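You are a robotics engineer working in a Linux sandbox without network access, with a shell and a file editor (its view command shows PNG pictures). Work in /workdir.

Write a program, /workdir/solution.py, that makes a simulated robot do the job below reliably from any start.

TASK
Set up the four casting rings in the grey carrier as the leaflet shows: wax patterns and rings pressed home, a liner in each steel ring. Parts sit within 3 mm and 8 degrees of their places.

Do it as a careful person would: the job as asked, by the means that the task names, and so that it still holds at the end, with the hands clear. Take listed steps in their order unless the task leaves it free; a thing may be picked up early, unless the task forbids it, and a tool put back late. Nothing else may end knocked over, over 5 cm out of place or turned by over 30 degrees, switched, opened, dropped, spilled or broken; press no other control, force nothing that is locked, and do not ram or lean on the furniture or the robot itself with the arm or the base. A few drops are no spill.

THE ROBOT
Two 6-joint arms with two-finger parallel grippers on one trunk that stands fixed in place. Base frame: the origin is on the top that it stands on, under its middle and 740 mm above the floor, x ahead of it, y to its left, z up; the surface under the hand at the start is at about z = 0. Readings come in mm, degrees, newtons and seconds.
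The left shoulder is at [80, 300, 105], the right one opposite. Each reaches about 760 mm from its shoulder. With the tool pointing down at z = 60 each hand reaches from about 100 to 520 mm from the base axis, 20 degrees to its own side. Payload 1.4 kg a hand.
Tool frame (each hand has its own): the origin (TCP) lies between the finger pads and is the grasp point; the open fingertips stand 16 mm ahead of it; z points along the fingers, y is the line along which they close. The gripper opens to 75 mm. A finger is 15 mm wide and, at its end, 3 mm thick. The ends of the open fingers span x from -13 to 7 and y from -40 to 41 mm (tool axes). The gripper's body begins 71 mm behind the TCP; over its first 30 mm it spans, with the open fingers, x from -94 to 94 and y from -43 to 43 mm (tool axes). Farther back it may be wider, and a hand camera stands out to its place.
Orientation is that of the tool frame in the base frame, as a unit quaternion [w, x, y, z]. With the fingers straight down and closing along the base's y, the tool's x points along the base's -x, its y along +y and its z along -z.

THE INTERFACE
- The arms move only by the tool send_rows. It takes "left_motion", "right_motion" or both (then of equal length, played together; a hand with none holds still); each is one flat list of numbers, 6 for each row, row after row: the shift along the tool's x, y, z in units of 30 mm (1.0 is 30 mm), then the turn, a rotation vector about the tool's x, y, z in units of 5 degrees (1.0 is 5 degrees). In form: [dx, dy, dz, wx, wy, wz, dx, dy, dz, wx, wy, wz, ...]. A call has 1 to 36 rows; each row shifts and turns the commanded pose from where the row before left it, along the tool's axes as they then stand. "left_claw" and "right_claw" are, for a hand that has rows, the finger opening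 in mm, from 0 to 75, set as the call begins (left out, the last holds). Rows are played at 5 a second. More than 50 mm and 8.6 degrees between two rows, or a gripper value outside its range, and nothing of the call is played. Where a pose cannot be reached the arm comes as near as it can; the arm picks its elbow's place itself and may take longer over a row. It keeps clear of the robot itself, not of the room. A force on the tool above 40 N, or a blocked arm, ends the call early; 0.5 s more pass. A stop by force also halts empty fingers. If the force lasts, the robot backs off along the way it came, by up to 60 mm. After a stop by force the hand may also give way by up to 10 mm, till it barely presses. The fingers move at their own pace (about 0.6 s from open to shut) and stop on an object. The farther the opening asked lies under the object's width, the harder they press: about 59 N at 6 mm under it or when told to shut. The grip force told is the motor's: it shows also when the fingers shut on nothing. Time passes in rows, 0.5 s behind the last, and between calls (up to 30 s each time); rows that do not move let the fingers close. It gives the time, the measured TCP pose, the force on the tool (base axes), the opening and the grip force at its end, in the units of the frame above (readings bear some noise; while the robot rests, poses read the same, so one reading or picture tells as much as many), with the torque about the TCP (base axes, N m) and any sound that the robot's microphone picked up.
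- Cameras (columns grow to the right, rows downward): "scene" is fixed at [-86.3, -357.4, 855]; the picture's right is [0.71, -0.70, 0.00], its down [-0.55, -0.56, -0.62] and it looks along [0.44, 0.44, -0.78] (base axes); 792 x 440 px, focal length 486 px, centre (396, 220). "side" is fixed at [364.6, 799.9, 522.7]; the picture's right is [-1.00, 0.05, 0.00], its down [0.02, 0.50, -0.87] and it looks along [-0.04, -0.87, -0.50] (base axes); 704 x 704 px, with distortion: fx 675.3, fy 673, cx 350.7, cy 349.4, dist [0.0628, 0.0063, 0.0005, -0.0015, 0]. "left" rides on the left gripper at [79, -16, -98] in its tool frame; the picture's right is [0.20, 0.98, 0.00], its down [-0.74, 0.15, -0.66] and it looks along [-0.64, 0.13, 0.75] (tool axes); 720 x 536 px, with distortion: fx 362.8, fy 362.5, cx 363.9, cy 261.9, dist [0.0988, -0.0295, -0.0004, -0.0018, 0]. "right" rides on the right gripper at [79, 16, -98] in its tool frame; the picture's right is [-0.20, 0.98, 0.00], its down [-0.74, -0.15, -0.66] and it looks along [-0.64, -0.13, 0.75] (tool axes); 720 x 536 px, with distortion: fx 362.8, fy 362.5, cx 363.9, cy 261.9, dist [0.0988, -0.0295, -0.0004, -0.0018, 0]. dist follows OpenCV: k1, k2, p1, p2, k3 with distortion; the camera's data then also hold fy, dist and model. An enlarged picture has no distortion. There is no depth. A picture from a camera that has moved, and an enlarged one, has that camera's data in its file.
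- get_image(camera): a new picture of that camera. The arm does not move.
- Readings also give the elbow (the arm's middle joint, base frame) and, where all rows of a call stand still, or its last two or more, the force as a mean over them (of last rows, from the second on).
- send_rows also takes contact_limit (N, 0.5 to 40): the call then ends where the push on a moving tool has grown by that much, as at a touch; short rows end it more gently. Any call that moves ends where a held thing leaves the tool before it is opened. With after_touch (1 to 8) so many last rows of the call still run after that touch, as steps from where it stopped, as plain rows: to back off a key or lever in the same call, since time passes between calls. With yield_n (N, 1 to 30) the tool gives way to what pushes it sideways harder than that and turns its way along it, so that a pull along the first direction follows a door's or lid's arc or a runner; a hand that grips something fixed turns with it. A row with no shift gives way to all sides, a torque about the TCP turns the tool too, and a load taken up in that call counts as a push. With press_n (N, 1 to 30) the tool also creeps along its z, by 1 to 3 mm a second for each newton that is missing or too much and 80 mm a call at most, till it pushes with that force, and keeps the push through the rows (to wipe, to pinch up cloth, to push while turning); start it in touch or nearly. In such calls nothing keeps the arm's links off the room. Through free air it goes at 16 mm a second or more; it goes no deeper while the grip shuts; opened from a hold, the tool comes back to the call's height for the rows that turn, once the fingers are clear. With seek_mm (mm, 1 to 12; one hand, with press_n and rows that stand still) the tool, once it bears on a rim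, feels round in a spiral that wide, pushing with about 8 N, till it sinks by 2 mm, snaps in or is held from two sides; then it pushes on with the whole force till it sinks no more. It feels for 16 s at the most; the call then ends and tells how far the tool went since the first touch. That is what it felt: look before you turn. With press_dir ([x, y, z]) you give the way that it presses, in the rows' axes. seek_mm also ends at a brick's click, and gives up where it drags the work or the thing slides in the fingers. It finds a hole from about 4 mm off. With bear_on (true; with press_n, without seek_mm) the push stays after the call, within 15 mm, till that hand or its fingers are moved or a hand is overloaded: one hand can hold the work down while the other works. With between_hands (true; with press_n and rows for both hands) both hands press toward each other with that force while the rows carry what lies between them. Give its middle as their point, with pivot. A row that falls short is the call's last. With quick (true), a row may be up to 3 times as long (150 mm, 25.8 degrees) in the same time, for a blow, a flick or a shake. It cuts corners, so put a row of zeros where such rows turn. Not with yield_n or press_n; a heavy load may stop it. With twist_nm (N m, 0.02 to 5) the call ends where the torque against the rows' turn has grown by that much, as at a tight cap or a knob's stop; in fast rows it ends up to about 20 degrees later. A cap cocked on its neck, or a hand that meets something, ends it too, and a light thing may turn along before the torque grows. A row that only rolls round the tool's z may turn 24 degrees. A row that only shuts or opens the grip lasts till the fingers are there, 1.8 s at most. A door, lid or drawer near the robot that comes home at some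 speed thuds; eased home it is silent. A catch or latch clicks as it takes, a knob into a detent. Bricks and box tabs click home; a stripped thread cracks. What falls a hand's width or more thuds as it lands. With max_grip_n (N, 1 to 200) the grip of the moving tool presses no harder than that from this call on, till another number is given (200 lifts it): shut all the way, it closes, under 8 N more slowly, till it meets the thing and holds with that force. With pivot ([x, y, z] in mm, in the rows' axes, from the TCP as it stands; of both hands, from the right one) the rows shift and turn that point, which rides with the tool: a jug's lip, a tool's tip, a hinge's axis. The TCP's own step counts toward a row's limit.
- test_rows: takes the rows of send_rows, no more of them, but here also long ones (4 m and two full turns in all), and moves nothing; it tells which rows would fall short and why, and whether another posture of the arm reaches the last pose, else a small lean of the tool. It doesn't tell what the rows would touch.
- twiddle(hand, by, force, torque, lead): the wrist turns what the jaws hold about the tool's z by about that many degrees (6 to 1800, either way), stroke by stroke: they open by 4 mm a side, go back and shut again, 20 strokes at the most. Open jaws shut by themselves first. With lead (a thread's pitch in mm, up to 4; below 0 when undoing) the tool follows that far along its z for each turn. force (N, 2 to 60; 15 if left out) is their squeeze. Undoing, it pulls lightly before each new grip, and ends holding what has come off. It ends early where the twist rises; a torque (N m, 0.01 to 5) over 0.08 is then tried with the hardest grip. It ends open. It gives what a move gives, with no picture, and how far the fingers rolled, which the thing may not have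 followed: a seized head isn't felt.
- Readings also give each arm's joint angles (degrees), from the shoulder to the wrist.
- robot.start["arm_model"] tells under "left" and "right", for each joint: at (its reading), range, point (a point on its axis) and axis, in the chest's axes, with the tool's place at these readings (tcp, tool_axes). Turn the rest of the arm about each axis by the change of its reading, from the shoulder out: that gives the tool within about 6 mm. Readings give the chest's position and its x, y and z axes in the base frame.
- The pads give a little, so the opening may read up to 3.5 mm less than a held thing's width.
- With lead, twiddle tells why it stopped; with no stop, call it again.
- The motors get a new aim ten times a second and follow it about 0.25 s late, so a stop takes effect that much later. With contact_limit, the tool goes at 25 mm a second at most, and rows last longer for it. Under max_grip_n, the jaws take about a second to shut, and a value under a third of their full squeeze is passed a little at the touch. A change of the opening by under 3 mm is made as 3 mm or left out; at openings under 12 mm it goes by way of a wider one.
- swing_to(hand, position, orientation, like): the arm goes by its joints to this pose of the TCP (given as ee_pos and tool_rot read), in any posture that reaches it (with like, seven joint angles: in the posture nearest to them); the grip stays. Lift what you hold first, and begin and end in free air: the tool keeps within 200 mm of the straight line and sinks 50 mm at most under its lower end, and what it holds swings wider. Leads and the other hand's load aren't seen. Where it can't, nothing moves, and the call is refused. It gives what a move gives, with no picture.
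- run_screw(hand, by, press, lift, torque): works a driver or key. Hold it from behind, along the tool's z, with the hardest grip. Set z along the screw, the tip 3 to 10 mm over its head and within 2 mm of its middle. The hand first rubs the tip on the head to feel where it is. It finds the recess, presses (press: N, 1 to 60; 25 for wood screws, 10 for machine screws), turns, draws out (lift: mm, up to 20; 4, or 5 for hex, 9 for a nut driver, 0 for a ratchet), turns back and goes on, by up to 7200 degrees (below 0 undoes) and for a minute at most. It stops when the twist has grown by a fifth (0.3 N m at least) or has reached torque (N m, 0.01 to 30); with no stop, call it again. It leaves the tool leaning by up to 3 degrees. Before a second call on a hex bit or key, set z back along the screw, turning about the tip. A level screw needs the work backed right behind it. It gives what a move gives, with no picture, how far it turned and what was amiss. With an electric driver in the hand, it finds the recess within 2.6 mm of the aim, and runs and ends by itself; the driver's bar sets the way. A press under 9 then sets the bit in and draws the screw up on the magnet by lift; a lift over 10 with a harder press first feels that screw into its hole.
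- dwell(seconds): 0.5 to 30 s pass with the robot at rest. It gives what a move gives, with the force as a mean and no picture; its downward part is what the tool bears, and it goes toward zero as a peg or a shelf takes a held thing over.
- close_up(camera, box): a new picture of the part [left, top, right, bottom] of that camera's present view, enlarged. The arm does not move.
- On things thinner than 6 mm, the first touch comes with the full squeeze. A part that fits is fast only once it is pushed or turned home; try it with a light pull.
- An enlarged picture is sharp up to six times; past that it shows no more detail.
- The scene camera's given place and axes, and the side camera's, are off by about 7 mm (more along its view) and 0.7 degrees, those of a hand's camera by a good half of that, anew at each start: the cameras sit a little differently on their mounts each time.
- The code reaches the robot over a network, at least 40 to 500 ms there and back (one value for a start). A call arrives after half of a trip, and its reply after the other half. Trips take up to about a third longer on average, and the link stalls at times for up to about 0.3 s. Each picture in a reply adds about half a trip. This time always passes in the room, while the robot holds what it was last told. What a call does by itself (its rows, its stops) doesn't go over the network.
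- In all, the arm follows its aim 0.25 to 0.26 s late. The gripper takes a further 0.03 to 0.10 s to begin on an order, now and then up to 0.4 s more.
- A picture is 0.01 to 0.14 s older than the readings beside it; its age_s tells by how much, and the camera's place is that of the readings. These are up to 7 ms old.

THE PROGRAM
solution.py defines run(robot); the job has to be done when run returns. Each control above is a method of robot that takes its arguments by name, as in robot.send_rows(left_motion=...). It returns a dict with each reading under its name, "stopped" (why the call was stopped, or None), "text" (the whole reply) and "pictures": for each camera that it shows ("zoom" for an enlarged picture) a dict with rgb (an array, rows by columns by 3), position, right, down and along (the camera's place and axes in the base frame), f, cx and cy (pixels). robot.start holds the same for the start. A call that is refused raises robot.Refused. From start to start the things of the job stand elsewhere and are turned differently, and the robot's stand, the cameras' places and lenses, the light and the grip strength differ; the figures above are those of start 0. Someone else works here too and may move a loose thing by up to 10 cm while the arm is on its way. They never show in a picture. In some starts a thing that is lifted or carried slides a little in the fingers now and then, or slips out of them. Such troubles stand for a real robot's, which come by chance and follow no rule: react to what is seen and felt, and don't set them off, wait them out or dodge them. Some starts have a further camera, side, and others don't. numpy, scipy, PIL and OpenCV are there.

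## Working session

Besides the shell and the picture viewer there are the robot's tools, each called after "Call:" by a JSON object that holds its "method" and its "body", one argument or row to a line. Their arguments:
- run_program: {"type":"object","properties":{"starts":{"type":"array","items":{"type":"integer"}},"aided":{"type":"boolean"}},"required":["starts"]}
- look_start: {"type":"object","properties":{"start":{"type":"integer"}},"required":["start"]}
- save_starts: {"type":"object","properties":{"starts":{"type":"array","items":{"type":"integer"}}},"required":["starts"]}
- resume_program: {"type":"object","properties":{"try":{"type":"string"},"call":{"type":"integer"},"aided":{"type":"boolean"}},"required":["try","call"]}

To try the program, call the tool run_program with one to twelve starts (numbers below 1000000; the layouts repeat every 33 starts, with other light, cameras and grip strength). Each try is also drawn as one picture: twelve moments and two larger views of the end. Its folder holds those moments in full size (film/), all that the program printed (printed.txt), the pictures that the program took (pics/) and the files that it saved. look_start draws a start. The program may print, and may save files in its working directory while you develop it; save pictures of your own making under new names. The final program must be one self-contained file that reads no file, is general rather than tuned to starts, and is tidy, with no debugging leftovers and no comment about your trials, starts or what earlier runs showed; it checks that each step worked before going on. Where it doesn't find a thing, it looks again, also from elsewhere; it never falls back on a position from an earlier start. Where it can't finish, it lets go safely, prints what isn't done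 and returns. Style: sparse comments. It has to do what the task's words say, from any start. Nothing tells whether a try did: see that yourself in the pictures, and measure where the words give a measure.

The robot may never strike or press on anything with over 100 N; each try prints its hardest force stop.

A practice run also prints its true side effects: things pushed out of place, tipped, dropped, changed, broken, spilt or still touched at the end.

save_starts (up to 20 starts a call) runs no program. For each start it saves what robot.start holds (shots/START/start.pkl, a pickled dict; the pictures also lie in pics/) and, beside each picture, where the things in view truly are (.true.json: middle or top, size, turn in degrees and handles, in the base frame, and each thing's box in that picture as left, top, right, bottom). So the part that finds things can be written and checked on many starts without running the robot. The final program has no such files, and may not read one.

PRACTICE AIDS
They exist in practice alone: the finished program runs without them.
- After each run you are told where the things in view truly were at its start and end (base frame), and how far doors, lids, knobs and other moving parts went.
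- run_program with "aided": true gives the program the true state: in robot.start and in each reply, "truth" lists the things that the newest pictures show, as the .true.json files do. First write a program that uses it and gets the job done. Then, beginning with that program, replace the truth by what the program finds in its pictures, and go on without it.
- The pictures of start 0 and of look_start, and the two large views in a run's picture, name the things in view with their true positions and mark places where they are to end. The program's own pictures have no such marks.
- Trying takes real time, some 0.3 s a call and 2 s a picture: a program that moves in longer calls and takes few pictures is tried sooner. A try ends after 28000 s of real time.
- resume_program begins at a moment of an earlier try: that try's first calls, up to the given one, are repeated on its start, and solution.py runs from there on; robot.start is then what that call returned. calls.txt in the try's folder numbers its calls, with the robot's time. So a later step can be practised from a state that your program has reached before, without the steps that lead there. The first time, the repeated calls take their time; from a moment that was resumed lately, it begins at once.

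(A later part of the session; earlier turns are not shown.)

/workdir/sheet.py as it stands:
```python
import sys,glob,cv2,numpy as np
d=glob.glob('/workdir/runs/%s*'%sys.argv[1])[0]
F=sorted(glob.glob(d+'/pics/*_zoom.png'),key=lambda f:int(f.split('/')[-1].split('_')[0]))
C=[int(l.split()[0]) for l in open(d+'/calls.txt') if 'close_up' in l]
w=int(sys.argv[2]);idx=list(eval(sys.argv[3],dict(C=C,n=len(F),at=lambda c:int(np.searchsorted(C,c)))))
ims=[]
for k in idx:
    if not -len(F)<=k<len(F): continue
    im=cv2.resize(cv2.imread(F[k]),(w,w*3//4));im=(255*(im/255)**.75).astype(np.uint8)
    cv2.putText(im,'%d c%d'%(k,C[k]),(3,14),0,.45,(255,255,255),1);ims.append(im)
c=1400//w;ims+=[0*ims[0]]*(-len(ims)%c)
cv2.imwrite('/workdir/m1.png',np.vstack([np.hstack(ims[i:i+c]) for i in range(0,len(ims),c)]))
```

View /workdir/m2.png

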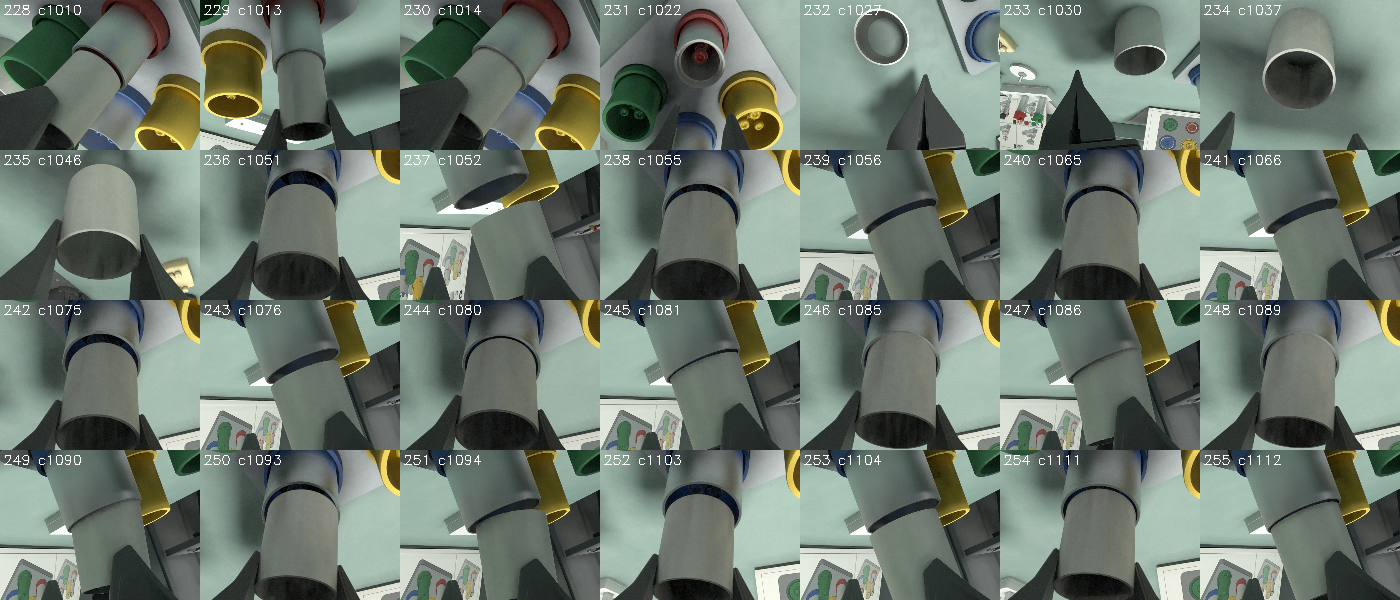

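View /workdir/m1.png

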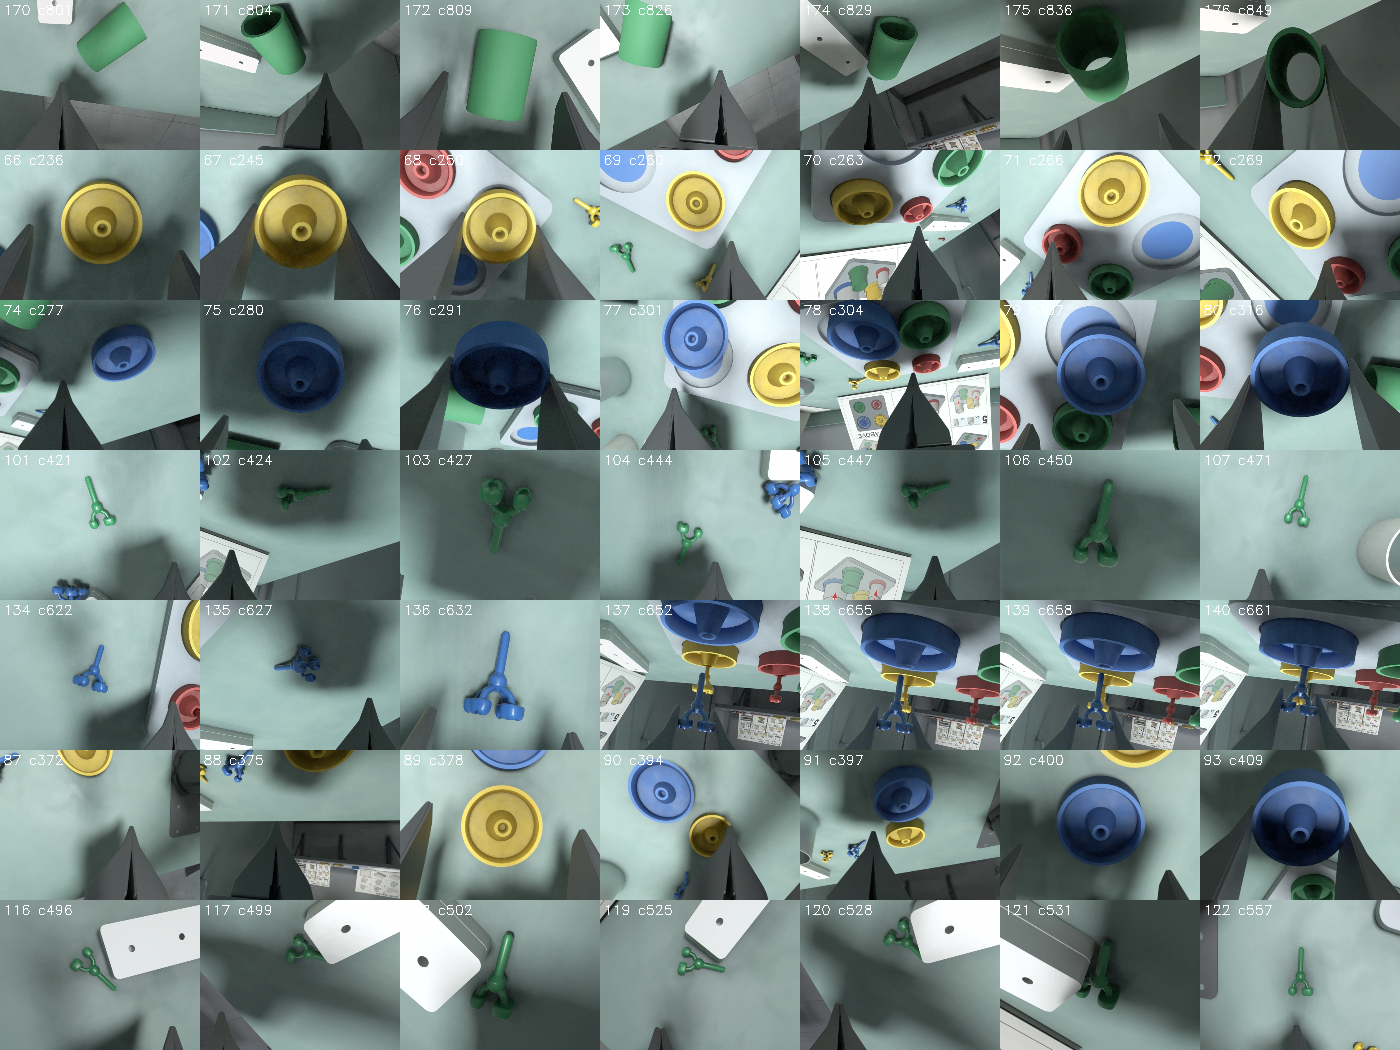

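Call:
{"method": "run_program", "body": {
  "starts": [4028,4034,4036,4040,4045,4049,4052,4054]
}}

```text
start 4028: the program ran to its end; ended at 2243 s after 1363 calls; force stops 0; side effects: none; picture: runs/045_start4028/film.png
truly, at the start (base frame, mm): ring carrier middle [306.0, 318.0, 7.0], turned -88.0 degrees; red sprue base middle [335.0, 567.0, 11.0], turned 34.0 degrees; small ring liner middle [449.0, 101.0, 25.0], turned 119.0 degrees; green sprue base middle [362.0, 145.0, 11.0], turned -135.0 degrees; yellow sprue base middle [133.0, 489.0, 11.0], turned -138.0 degrees; blue sprue base middle [34.0, 498.0, 11.0], turned 20.0 degrees; large ring liner middle [444.0, 25.0, 25.0], turned -19.0 degrees; red wax pattern middle [517.0, 526.0, 4.0], turned -94.0 degrees; small steel ring middle [267.0, 115.0, 17.0], turned -171.0 degrees; green wax pattern middle [185.0, 420.0, 4.0], turned -71.0 degrees; green silicone ring middle [474.0, 205.0, 20.0], turned -21.0 degrees; yellow wax pattern middle [344.0, 507.0, 6.0], turned 148.0 degrees; yellow silicone ring middle [363.0, 39.0, 27.0], turned -5.0 degrees; blue wax pattern middle [321.0, 500.0, 7.0], turned -54.0 degrees; large steel ring middle [181.0, 124.0, 27.0], turned 170.0 degrees; articulator frame middle [307.0, -275.0, 11.0], turned -90.0 degrees
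truly, at the end (base frame, mm): ring carrier middle [306.0, 318.0, 7.0], turned -88.0 degrees; red sprue base middle [269.0, 355.0, 19.0], turned 22.0 degrees; small ring liner middle [268.0, 354.0, 39.0], turned 179.0 degrees; green sprue base middle [272.0, 280.0, 19.0], turned -70.0 degrees; yellow sprue base middle [338.0, 357.0, 19.0], turned -163.0 degrees; blue sprue base middle [341.0, 283.0, 19.0], turned -41.0 degrees; large ring liner middle [341.0, 283.0, 39.0], turned 60.0 degrees; red wax pattern middle [269.0, 355.0, 38.0], turned -134.0 degrees; small steel ring middle [269.0, 355.0, 41.0], turned 127.0 degrees; green wax pattern middle [272.0, 281.0, 38.0], turned 132.0 degrees; green silicone ring middle [272.0, 280.0, 41.0], turned 108.0 degrees; yellow wax pattern middle [337.0, 356.0, 38.0], turned -119.0 degrees; yellow silicone ring middle [338.0, 357.0, 41.0], turned -163.0 degrees; blue wax pattern middle [341.0, 283.0, 38.0], turned 85.0 degrees; large steel ring middle [341.0, 283.0, 41.0], turned -122.0 degrees; purple bite record middle [250.0, -510.0, 4.0], turned -90.0 degrees

start 4034: the program ran to its end; ended at 1899 s after 1233 calls; force stops 0; side effects: none; picture: runs/045_start4034/film.png
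truly, at the start (base frame, mm): ring carrier middle [318.0, 108.0, 7.0], turned 179.0 degrees; red sprue base middle [310.0, 287.0, 11.0], turned 28.0 degrees; small ring liner middle [488.0, 105.0, 25.0], turned -66.0 degrees; green sprue base middle [141.0, -1.0, 11.0], turned 5.0 degrees; yellow sprue base middle [160.0, 394.0, 11.0], turned -150.0 degrees; blue sprue base middle [302.0, 397.0, 11.0], turned 17.0 degrees; large ring liner middle [332.0, -104.0, 25.0], turned 60.0 degrees; red wax pattern middle [440.0, 152.0, 4.0], turned -25.0 degrees; small steel ring middle [252.0, -77.0, 17.0], turned 92.0 degrees; green wax pattern middle [425.0, 385.0, 4.0], turned -151.0 degrees; green silicone ring middle [434.0, -98.0, 20.0], turned 45.0 degrees; yellow wax pattern middle [73.0, 170.0, 6.0], turned 86.0 degrees; yellow silicone ring middle [158.0, -194.0, 27.0], turned -48.0 degrees; blue wax pattern middle [165.0, 170.0, 7.0], turned 131.0 degrees; large steel ring middle [153.0, 78.0, 27.0], turned -111.0 degrees; incisal pin middle [439.0, -337.0, 49.0], turned -90.0 degrees
truly, at the end (base frame, mm): ring carrier middle [318.0, 108.0, 7.0], turned 179.0 degrees; red sprue base middle [355.0, 143.0, 19.0], turned -137.0 degrees; small ring liner middle [355.0, 144.0, 39.0], turned -88.0 degrees; green sprue base middle [281.0, 145.0, 19.0], turned -89.0 degrees; yellow sprue base middle [354.0, 74.0, 19.0], turned 106.0 degrees; blue sprue base middle [279.0, 76.0, 19.0], turned -136.0 degrees; large ring liner middle [279.0, 76.0, 39.0], turned 19.0 degrees; red wax pattern middle [355.0, 143.0, 38.0], turned 114.0 degrees; small steel ring middle [355.0, 143.0, 41.0], turned 158.0 degrees; green wax pattern middle [282.0, 144.0, 38.0], turned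 -9.0 degrees; green silicone ring middle [281.0, 145.0, 41.0], turned 68.0 degrees; yellow wax pattern middle [356.0, 73.0, 38.0], turned -16.0 degrees; yellow silicone ring middle [354.0, 74.0, 41.0], turned 43.0 degrees; blue wax pattern middle [279.0, 76.0, 38.0], turned 9.0 degrees; large steel ring middle [279.0, 76.0, 41.0], turned 143.0 degrees; articulator frame middle [307.0, -475.0, 11.0], turned -90.0 degrees

start 4036: the program ran to its end; ended at 3634 s after 1954 calls; force stops 1, the hardest at 40 N; side effects: none; picture: runs/045_start4036/film.png
truly, at the start (base frame, mm): ring carrier middle [270.0, 192.0, 7.0], turned -94.0 degrees; red sprue base middle [347.0, 316.0, 11.0], turned -62.0 degrees; small ring liner middle [264.0, 53.0, 25.0], turned 68.0 degrees; green sprue base middle [505.0, 510.0, 11.0], turned 23.0 degrees; yellow sprue base middle [292.0, 498.0, 11.0], turned -2.0 degrees; blue sprue base middle [164.0, 360.0, 11.0], turned 4.0 degrees; large ring liner middle [406.0, -51.0, 25.0], turned 123.0 degrees; red wax pattern middle [387.0, 130.0, 4.0], turned -119.0 degrees; small steel ring middle [462.0, 171.0, 17.0], turned -21.0 degrees; green wax pattern middle [435.0, 538.0, 4.0], turned -32.0 degrees; green silicone ring middle [154.0, 66.0, 20.0], turned 109.0 degrees; yellow wax pattern middle [228.0, 408.0, 6.0], turned -177.0 degrees; yellow silicone ring middle [257.0, -33.0, 27.0], turned -131.0 degrees; blue wax pattern middle [376.0, 253.0, 7.0], turned 30.0 degrees; large steel ring middle [47.0, 119.0, 27.0], turned 52.0 degrees; incisal pin middle [439.0, -237.0, 49.0], turned -90.0 degrees
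truly, at the end (base frame, mm): ring carrier middle [270.0, 192.0, 7.0], turned -94.0 degrees; red sprue base middle [236.0, 232.0, 19.0], turned -71.0 degrees; small ring liner middle [237.0, 232.0, 39.0], turned 8.0 degrees; green sprue base middle [232.0, 158.0, 19.0], turned -32.0 degrees; yellow sprue base middle [306.0, 226.0, 19.0], turned 131.0 degrees; blue sprue base middle [301.0, 153.0, 19.0], turned -108.0 degrees; large ring liner middle [406.0, -51.0, 25.0], turned 123.0 degrees; red wax pattern middle [236.0, 232.0, 39.0], turned -142.0 degrees; small steel ring middle [236.0, 232.0, 41.0], turned -164.0 degrees; green wax pattern middle [435.0, 538.0, 4.0], turned -32.0 degrees; green silicone ring middle [154.0, 66.0, 20.0], turned 109.0 degrees; yellow wax pattern middle [304.0, 225.0, 39.0], turned -114.0 degrees; yellow silicone ring middle [258.0, -32.0, 27.0], turned -131.0 degrees; blue wax pattern middle [301.0, 153.0, 39.0], turned 85.0 degrees; large steel ring middle [47.0, 119.0, 27.0], turned 52.0 degrees; articulator frame middle [307.0, -375.0, 11.0], turned -90.0 degrees
Not done: the green sprue base (it did not go home).
Not done: the green wax pattern (an earlier step is not done).
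Not done: the yellow wax pattern (it did not go home).
Not done: the blue wax pattern (it did not go home).
Not done: the green silicone ring (an earlier step is not done).
Not done: the yellow silicone ring (an earlier step is not done).
Not done: the large steel ring (an earlier step is not done).
Not done: the large ring liner (an earlier step is not done).

start 4040: the program ran to its end; ended at 2282 s after 1280 calls; force stops 0; side effects: none; picture: runs/045_start4040/film.png
truly, at the start (base frame, mm): ring carrier middle [252.0, 186.0, 7.0], turned -88.0 degrees; red sprue base middle [333.0, 412.0, 11.0], turned -57.0 degrees; small ring liner middle [281.0, 64.0, 25.0], turned -126.0 degrees; green sprue base middle [327.0, 317.0, 11.0], turned -160.0 degrees; yellow sprue base middle [123.0, 447.0, 11.0], turned -121.0 degrees; blue sprue base middle [416.0, 553.0, 11.0], turned 109.0 degrees; large ring liner middle [383.0, 77.0, 25.0], turned 30.0 degrees; red wax pattern middle [455.0, 111.0, 4.0], turned 6.0 degrees; small steel ring middle [78.0, 89.0, 17.0], turned -2.0 degrees; green wax pattern middle [265.0, 494.0, 4.0], turned 109.0 degrees; green silicone ring middle [408.0, -17.0, 20.0], turned -126.0 degrees; yellow wax pattern middle [234.0, 445.0, 6.0], turned -175.0 degrees; yellow silicone ring middle [435.0, 173.0, 27.0], turned -60.0 degrees; blue wax pattern middle [596.0, 463.0, 7.0], turned 44.0 degrees; large steel ring middle [298.0, -47.0, 27.0], turned 76.0 degrees; incisal pin middle [439.0, -237.0, 49.0], turned -90.0 degrees
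truly, at the end (base frame, mm): ring carrier middle [252.0, 186.0, 7.0], turned -88.0 degrees; red sprue base middle [215.0, 221.0, 19.0], turned -96.0 degrees; small ring liner middle [215.0, 220.0, 39.0], turned -82.0 degrees; green sprue base middle [218.0, 148.0, 19.0], turned 180.0 degrees; yellow sprue base middle [285.0, 225.0, 19.0], turned 92.0 degrees; blue sprue base middle [287.0, 151.0, 19.0], turned -124.0 degrees; large ring liner middle [287.0, 151.0, 39.0], turned -25.0 degrees; red wax pattern middle [215.0, 221.0, 38.0], turned -111.0 degrees; small steel ring middle [215.0, 221.0, 41.0], turned -117.0 degrees; green wax pattern middle [218.0, 148.0, 38.0], turned 107.0 degrees; green silicone ring middle [218.0, 148.0, 41.0], turned -159.0 degrees; yellow wax pattern middle [283.0, 224.0, 38.0], turned -121.0 degrees; yellow silicone ring middle [285.0, 225.0, 41.0], turned 14.0 degrees; blue wax pattern middle [287.0, 151.0, 38.0], turned 7.0 degrees; large steel ring middle [287.0, 151.0, 41.0], turned -166.0 degrees; purple bite record middle [250.0, -610.0, 4.0], turned -90.0 degrees

start 4045: the program ran to its end; ended at 1822 s after 1080 calls; force stops 0; side effects: none; picture: runs/045_start4045/film.png
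truly, at the start (base frame, mm): ring carrier middle [299.0, 10.0, 7.0], turned -90.0 degrees; red sprue base middle [203.0, 201.0, 11.0], turned -92.0 degrees; small ring liner middle [186.0, -182.0, 25.0], turned 107.0 degrees; green sprue base middle [331.0, 249.0, 11.0], turned 152.0 degrees; yellow sprue base middle [271.0, 161.0, 11.0], turned 2.0 degrees; blue sprue base middle [100.0, 66.0, 11.0], turned 25.0 degrees; large ring liner middle [145.0, -111.0, 25.0], turned -51.0 degrees; small steel ring middle [325.0, -182.0, 17.0], turned -162.0 degrees; green wax pattern middle [524.0, 298.0, 4.0], turned -123.0 degrees; green silicone ring middle [177.0, -291.0, 20.0], turned 11.0 degrees; yellow wax pattern middle [443.0, -65.0, 6.0], turned -68.0 degrees; yellow silicone ring middle [252.0, -187.0, 27.0], turned 153.0 degrees; blue wax pattern middle [137.0, -22.0, 7.0], turned 109.0 degrees; large steel ring middle [460.0, 43.0, 27.0], turned -68.0 degrees; green post middle [442.0, -338.0, 53.0], turned -90.0 degrees; red post middle [442.0, -390.0, 53.0], turned -90.0 degrees
truly, at the end (base frame, mm): ring carrier middle [299.0, 10.0, 7.0], turned -90.0 degrees; red sprue base middle [263.0, 46.0, 19.0], turned 103.0 degrees; small ring liner middle [262.0, 46.0, 39.0], turned -101.0 degrees; green sprue base middle [263.0, -27.0, 19.0], turned -97.0 degrees; yellow sprue base middle [333.0, 48.0, 19.0], turned -78.0 degrees; blue sprue base middle [332.0, -26.0, 19.0], turned -32.0 degrees; large ring liner middle [333.0, -27.0, 39.0], turned -50.0 degrees; small steel ring middle [263.0, 46.0, 41.0], turned 169.0 degrees; green wax pattern middle [263.0, -26.0, 38.0], turned 94.0 degrees; green silicone ring middle [263.0, -27.0, 41.0], turned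 150.0 degrees; yellow wax pattern middle [332.0, 46.0, 38.0], turned -111.0 degrees; yellow silicone ring middle [333.0, 48.0, 41.0], turned -96.0 degrees; blue wax pattern middle [332.0, -26.0, 38.0], turned 17.0 degrees; large steel ring middle [332.0, -26.0, 41.0], turned -118.0 degrees; black mounting plate middle [249.0, -450.0, 6.0], turned -90.0 degrees; yellow lower model middle [253.0, -350.0, 12.0], turned -90.0 degrees

start 4049: the program ran to its end; ended at 2181 s after 1097 calls; force stops 0; side effects: none; picture: runs/045_start4049/film.png
truly, at the start (base frame, mm): ring carrier middle [226.0, 20.0, 7.0], turned 3.0 degrees; red sprue base middle [358.0, 247.0, 11.0], turned -4.0 degrees; small ring liner middle [442.0, -261.0, 25.0], turned -120.0 degrees; green sprue base middle [576.0, 263.0, 11.0], turned -46.0 degrees; yellow sprue base middle [197.0, 277.0, 11.0], turned 23.0 degrees; blue sprue base middle [302.0, 159.0, 11.0], turned -90.0 degrees; large ring liner middle [317.0, -113.0, 25.0], turned 107.0 degrees; red wax pattern middle [275.0, 244.0, 4.0], turned 85.0 degrees; small steel ring middle [220.0, -285.0, 17.0], turned 98.0 degrees; green wax pattern middle [353.0, -46.0, 4.0], turned 91.0 degrees; green silicone ring middle [192.0, -117.0, 20.0], turned -152.0 degrees; yellow wax pattern middle [449.0, -35.0, 6.0], turned -38.0 degrees; yellow silicone ring middle [406.0, -152.0, 27.0], turned 39.0 degrees; blue wax pattern middle [407.0, 19.0, 7.0], turned -82.0 degrees; large steel ring middle [157.0, 182.0, 27.0], turned 2.0 degrees; green post middle [442.0, -338.0, 53.0], turned -90.0 degrees
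truly, at the end (base frame, mm): ring carrier middle [226.0, 20.0, 7.0], turned 3.0 degrees; red sprue base middle [191.0, -18.0, 19.0], turned -137.0 degrees; small ring liner middle [191.0, -18.0, 39.0], turned -91.0 degrees; green sprue base middle [265.0, -13.0, 19.0], turned -112.0 degrees; yellow sprue base middle [188.0, 53.0, 19.0], turned 20.0 degrees; blue sprue base middle [262.0, 57.0, 19.0], turned -72.0 degrees; large ring liner middle [261.0, 56.0, 39.0], turned -172.0 degrees; red wax pattern middle [191.0, -18.0, 38.0], turned 101.0 degrees; small steel ring middle [191.0, -18.0, 41.0], turned -126.0 degrees; green wax pattern middle [265.0, -13.0, 38.0], turned 26.0 degrees; green silicone ring middle [265.0, -13.0, 41.0], turned -96.0 degrees; yellow wax pattern middle [187.0, 51.0, 38.0], turned -100.0 degrees; yellow silicone ring middle [188.0, 53.0, 41.0], turned 170.0 degrees; blue wax pattern middle [262.0, 57.0, 38.0], turned 9.0 degrees; large steel ring middle [262.0, 57.0, 41.0], turned 60.0 degrees; black mounting plate middle [249.0, -450.0, 6.0], turned -90.0 degrees

start 4052: the program ran to its end; ended at 1836 s after 1080 calls; force stops 0; side effects: none; picture: runs/045_start4052/film.png
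truly, at the start (base frame, mm): ring carrier middle [259.0, -16.0, 7.0], turned -178.0 degrees; red sprue base middle [282.0, 108.0, 11.0], turned -21.0 degrees; small ring liner middle [131.0, -181.0, 25.0], turned 39.0 degrees; green sprue base middle [498.0, 345.0, 11.0], turned -120.0 degrees; yellow sprue base middle [184.0, 364.0, 11.0], turned -6.0 degrees; blue sprue base middle [190.0, 151.0, 11.0], turned 174.0 degrees; large ring liner middle [418.0, -142.0, 25.0], turned 99.0 degrees; red wax pattern middle [246.0, 299.0, 4.0], turned -59.0 degrees; small steel ring middle [245.0, -167.0, 17.0], turned -133.0 degrees; green wax pattern middle [311.0, 199.0, 4.0], turned -125.0 degrees; green silicone ring middle [395.0, -37.0, 20.0], turned 159.0 degrees; yellow wax pattern middle [334.0, 310.0, 6.0], turned -175.0 degrees; yellow silicone ring middle [425.0, 81.0, 27.0], turned -30.0 degrees; blue wax pattern middle [298.0, 354.0, 7.0], turned 8.0 degrees; large steel ring middle [105.0, -108.0, 27.0], turned -77.0 degrees; green post middle [442.0, -288.0, 53.0], turned -90.0 degrees
truly, at the end (base frame, mm): ring carrier middle [259.0, -16.0, 7.0], turned -178.0 degrees; red sprue base middle [295.0, 21.0, 19.0], turned -151.0 degrees; green sprue base middle [221.0, 19.0, 19.0], turned -29.0 degrees; yellow sprue base middle [297.0, -48.0, 19.0], turned 96.0 degrees; blue sprue base middle [223.0, -51.0, 19.0], turned 32.0 degrees; large ring liner middle [224.0, -51.0, 39.0], turned 170.0 degrees; red wax pattern middle [295.0, 21.0, 38.0], turned 62.0 degrees; small steel ring middle [295.0, 21.0, 41.0], turned -109.0 degrees; green wax pattern middle [222.0, 19.0, 38.0], turned -15.0 degrees; green silicone ring middle [221.0, 19.0, 41.0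], turned 163.0 degrees; yellow wax pattern middle [296.0, -49.0, 38.0], turned -139.0 degrees; yellow silicone ring middle [297.0, -48.0, 41.0], turned -86.0 degrees; blue wax pattern middle [223.0, -51.0, 38.0], turned -22.0 degrees; large steel ring middle [223.0, -51.0, 41.0], turned 45.0 degrees; black mounting plate middle [249.0, -400.0, 6.0], turned -90.0 degrees; articulator frame middle [307.0, -525.0, 11.0], turned -90.0 degrees

start 4054: the program ran to its end; ended at 2390 s after 1471 calls; force stops 0; side effects: none; picture: runs/045_start4054/film.png
truly, at the start (base frame, mm): ring carrier middle [299.0, 210.0, 7.0], turned -90.0 degrees; red sprue base middle [242.0, 364.0, 11.0], turned 73.0 degrees; small ring liner middle [457.0, -23.0, 25.0], turned -14.0 degrees; green sprue base middle [434.0, 525.0, 11.0], turned -6.0 degrees; yellow sprue base middle [103.0, 436.0, 11.0], turned -118.0 degrees; blue sprue base middle [260.0, 474.0, 11.0], turned -19.0 degrees; large ring liner middle [113.0, 93.0, 25.0], turned -120.0 degrees; red wax pattern middle [177.0, 198.0, 4.0], turned -163.0 degrees; small steel ring middle [299.0, -30.0, 17.0], turned 67.0 degrees; green wax pattern middle [381.0, 100.0, 4.0], turned -35.0 degrees; green silicone ring middle [431.0, 255.0, 20.0], turned 149.0 degrees; yellow wax pattern middle [531.0, 418.0, 6.0], turned -101.0 degrees; yellow silicone ring middle [277.0, 69.0, 27.0], turned -144.0 degrees; blue wax pattern middle [473.0, 300.0, 7.0], turned -169.0 degrees; large steel ring middle [356.0, 368.0, 27.0], turned -82.0 degrees; incisal pin middle [439.0, -237.0, 49.0], turned -90.0 degrees
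truly, at the end (base frame, mm): ring carrier middle [299.0, 210.0, 7.0], turned -90.0 degrees; red sprue base middle [262.0, 247.0, 19.0], turned -56.0 degrees; small ring liner middle [263.0, 246.0, 39.0], turned 66.0 degrees; green sprue base middle [263.0, 172.0, 19.0], turned 153.0 degrees; yellow sprue base middle [332.0, 246.0, 19.0], turned 158.0 degrees; blue sprue base middle [332.0, 174.0, 19.0], turned -93.0 degrees; large ring liner middle [333.0, 173.0, 39.0], turned 17.0 degrees; red wax pattern middle [262.0, 247.0, 38.0], turned -142.0 degrees; small steel ring middle [262.0, 247.0, 41.0], turned -113.0 degrees; green wax pattern middle [263.0, 173.0, 38.0], turned 17.0 degrees; green silicone ring middle [263.0, 172.0, 41.0], turned -176.0 degrees; yellow wax pattern middle [333.0, 245.0, 38.0], turned -51.0 degrees; yellow silicone ring middle [332.0, 246.0, 41.0], turned 22.0 degrees; blue wax pattern middle [332.0, 174.0, 38.0], turned 26.0 degrees; large steel ring middle [332.0, 174.0, 41.0], turned 29.0 degrees; purple bite record middle [250.0, -610.0, 4.0], turned -90.0 degrees
```

```bash
cd /workdir; cp solution.py final_v1.py; for d in runs/045*; do echo "$d recoveries: $(grep swing_to $d/calls.txt | tail -n +3 | cut -d' ' -f1 | tr '\n' ' ')"; done; python3 sheet.py 045_start4036 175 "range(40,n,6)"; df -h /workdir | tail -1
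```

```text
runs/045_start4028 recoveries: 
runs/045_start4034 recoveries: 
runs/045_start4036 recoveries: 1651 1652 1817 1818 
runs/045_start4040 recoveries: 260 261 753 754 
runs/045_start4045 recoveries: 
runs/045_start4049 recoveries: 
runs/045_start4052 recoveries: 
runs/045_start4054 recoveries: 263 264 1042 1043 
/dev/vda        252G   31G   51G  38% /
```

View /workdir/m1.png

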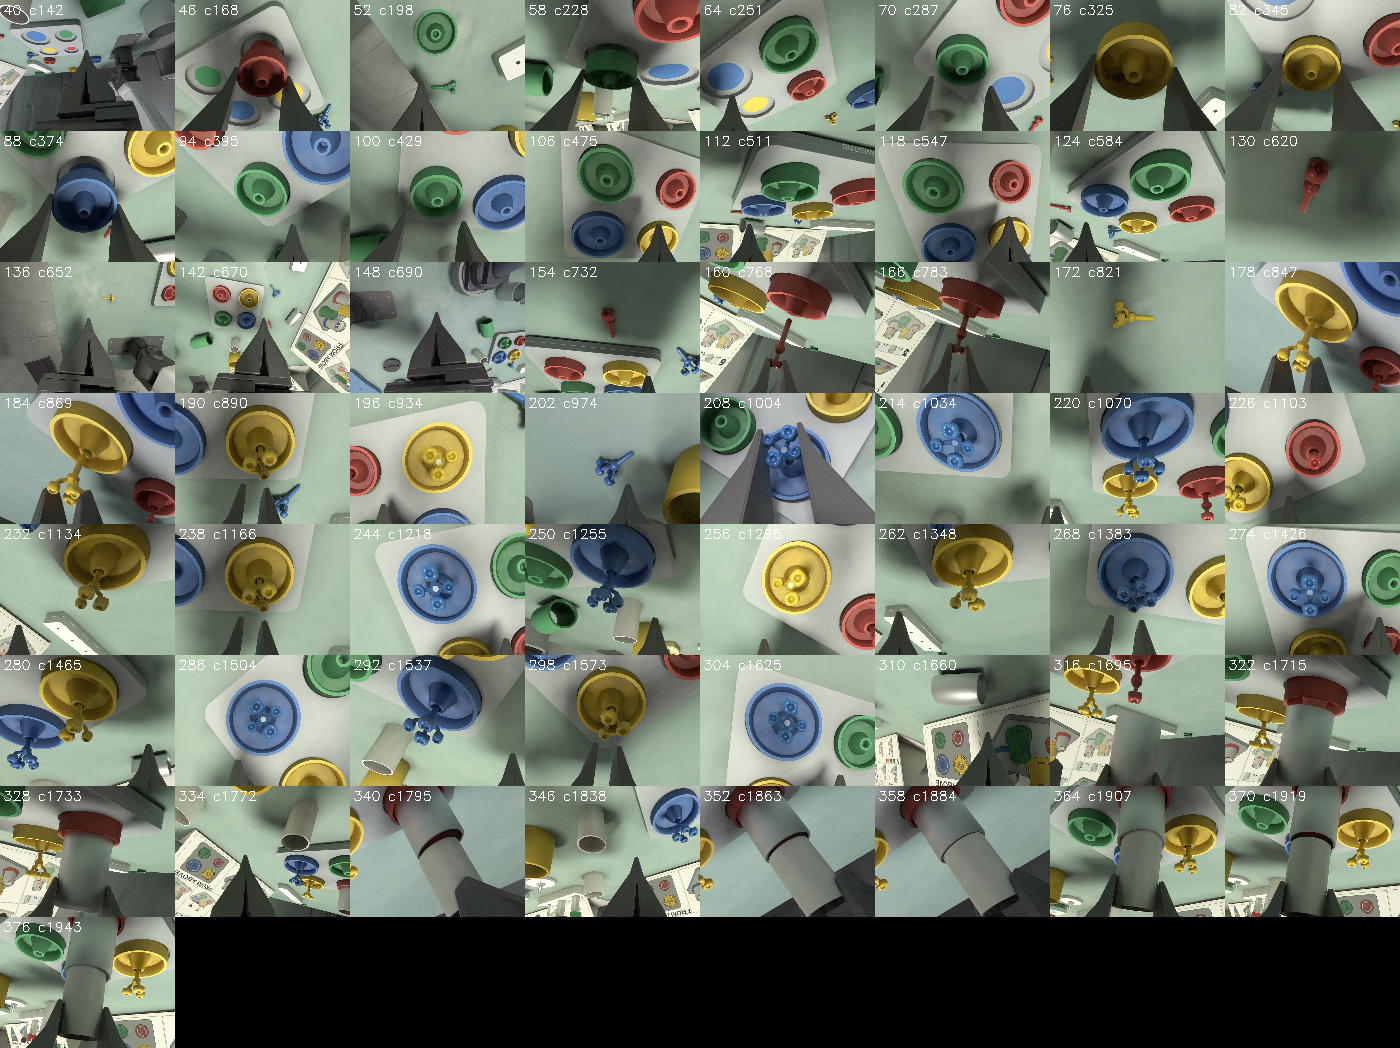

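```bash
cd /workdir && ls && cmp solution.py final_v1.py && echo same && ls runs | tail -12 && wc -l src/*.py solution.py && df -h . | tail -1
```

```text
dev
e1.py
exp_l1.py
final.py
final_v1.py
m.py
m1.png
m2.png
o0.txt
o1.txt
pics
probe.py
rep.sh
replay.py
runs
sheet.py
shots
solution.py
src
src_bak1
src_bak10
src_bak11
src_bak2
src_bak3
src_bak4
src_bak5
src_bak6
src_bak7
src_bak8
src_bak9
start0
t1.py
t10.py
t11.py
t12.py
t13.py
t14.py
t15.py
t16.py
t17.py
t18.py
t19.py
t2.py
t20.py
t21.py
t22.py
t23.py
t24.py
t25.py
t26.py
t27.py
t28.py
t29.py
t3.py
t30.py
t31.py
t32.py
t33.py
t34.py
t35.py
t36.py
t37.py
t38.py
t39.py
t4.py
t5.pkl
t5.py
t5b.py
t6.py
t7.py
t8.py
t9.py
tidy.py
top.txt
tr.py
same
044_start3015
044_start3021
044_start3028
044_start3035
045_start4028
045_start4034
045_start4036
045_start4040
045_start4045
045_start4049
045_start4052
045_start4054
   184 src/a_geometry.py
   290 src/b_arm.py
   172 src/c_view.py
   219 src/d_shapes.py
   365 src/d_things.py
   300 src/e_world.py
    11 src/ed.py
   739 src/f_job.py
    33 src/fake.py
   109 src/x_dev.py
  2240 solution.py
  4662 total
/dev/vda        252G   31G   51G  38% /
```

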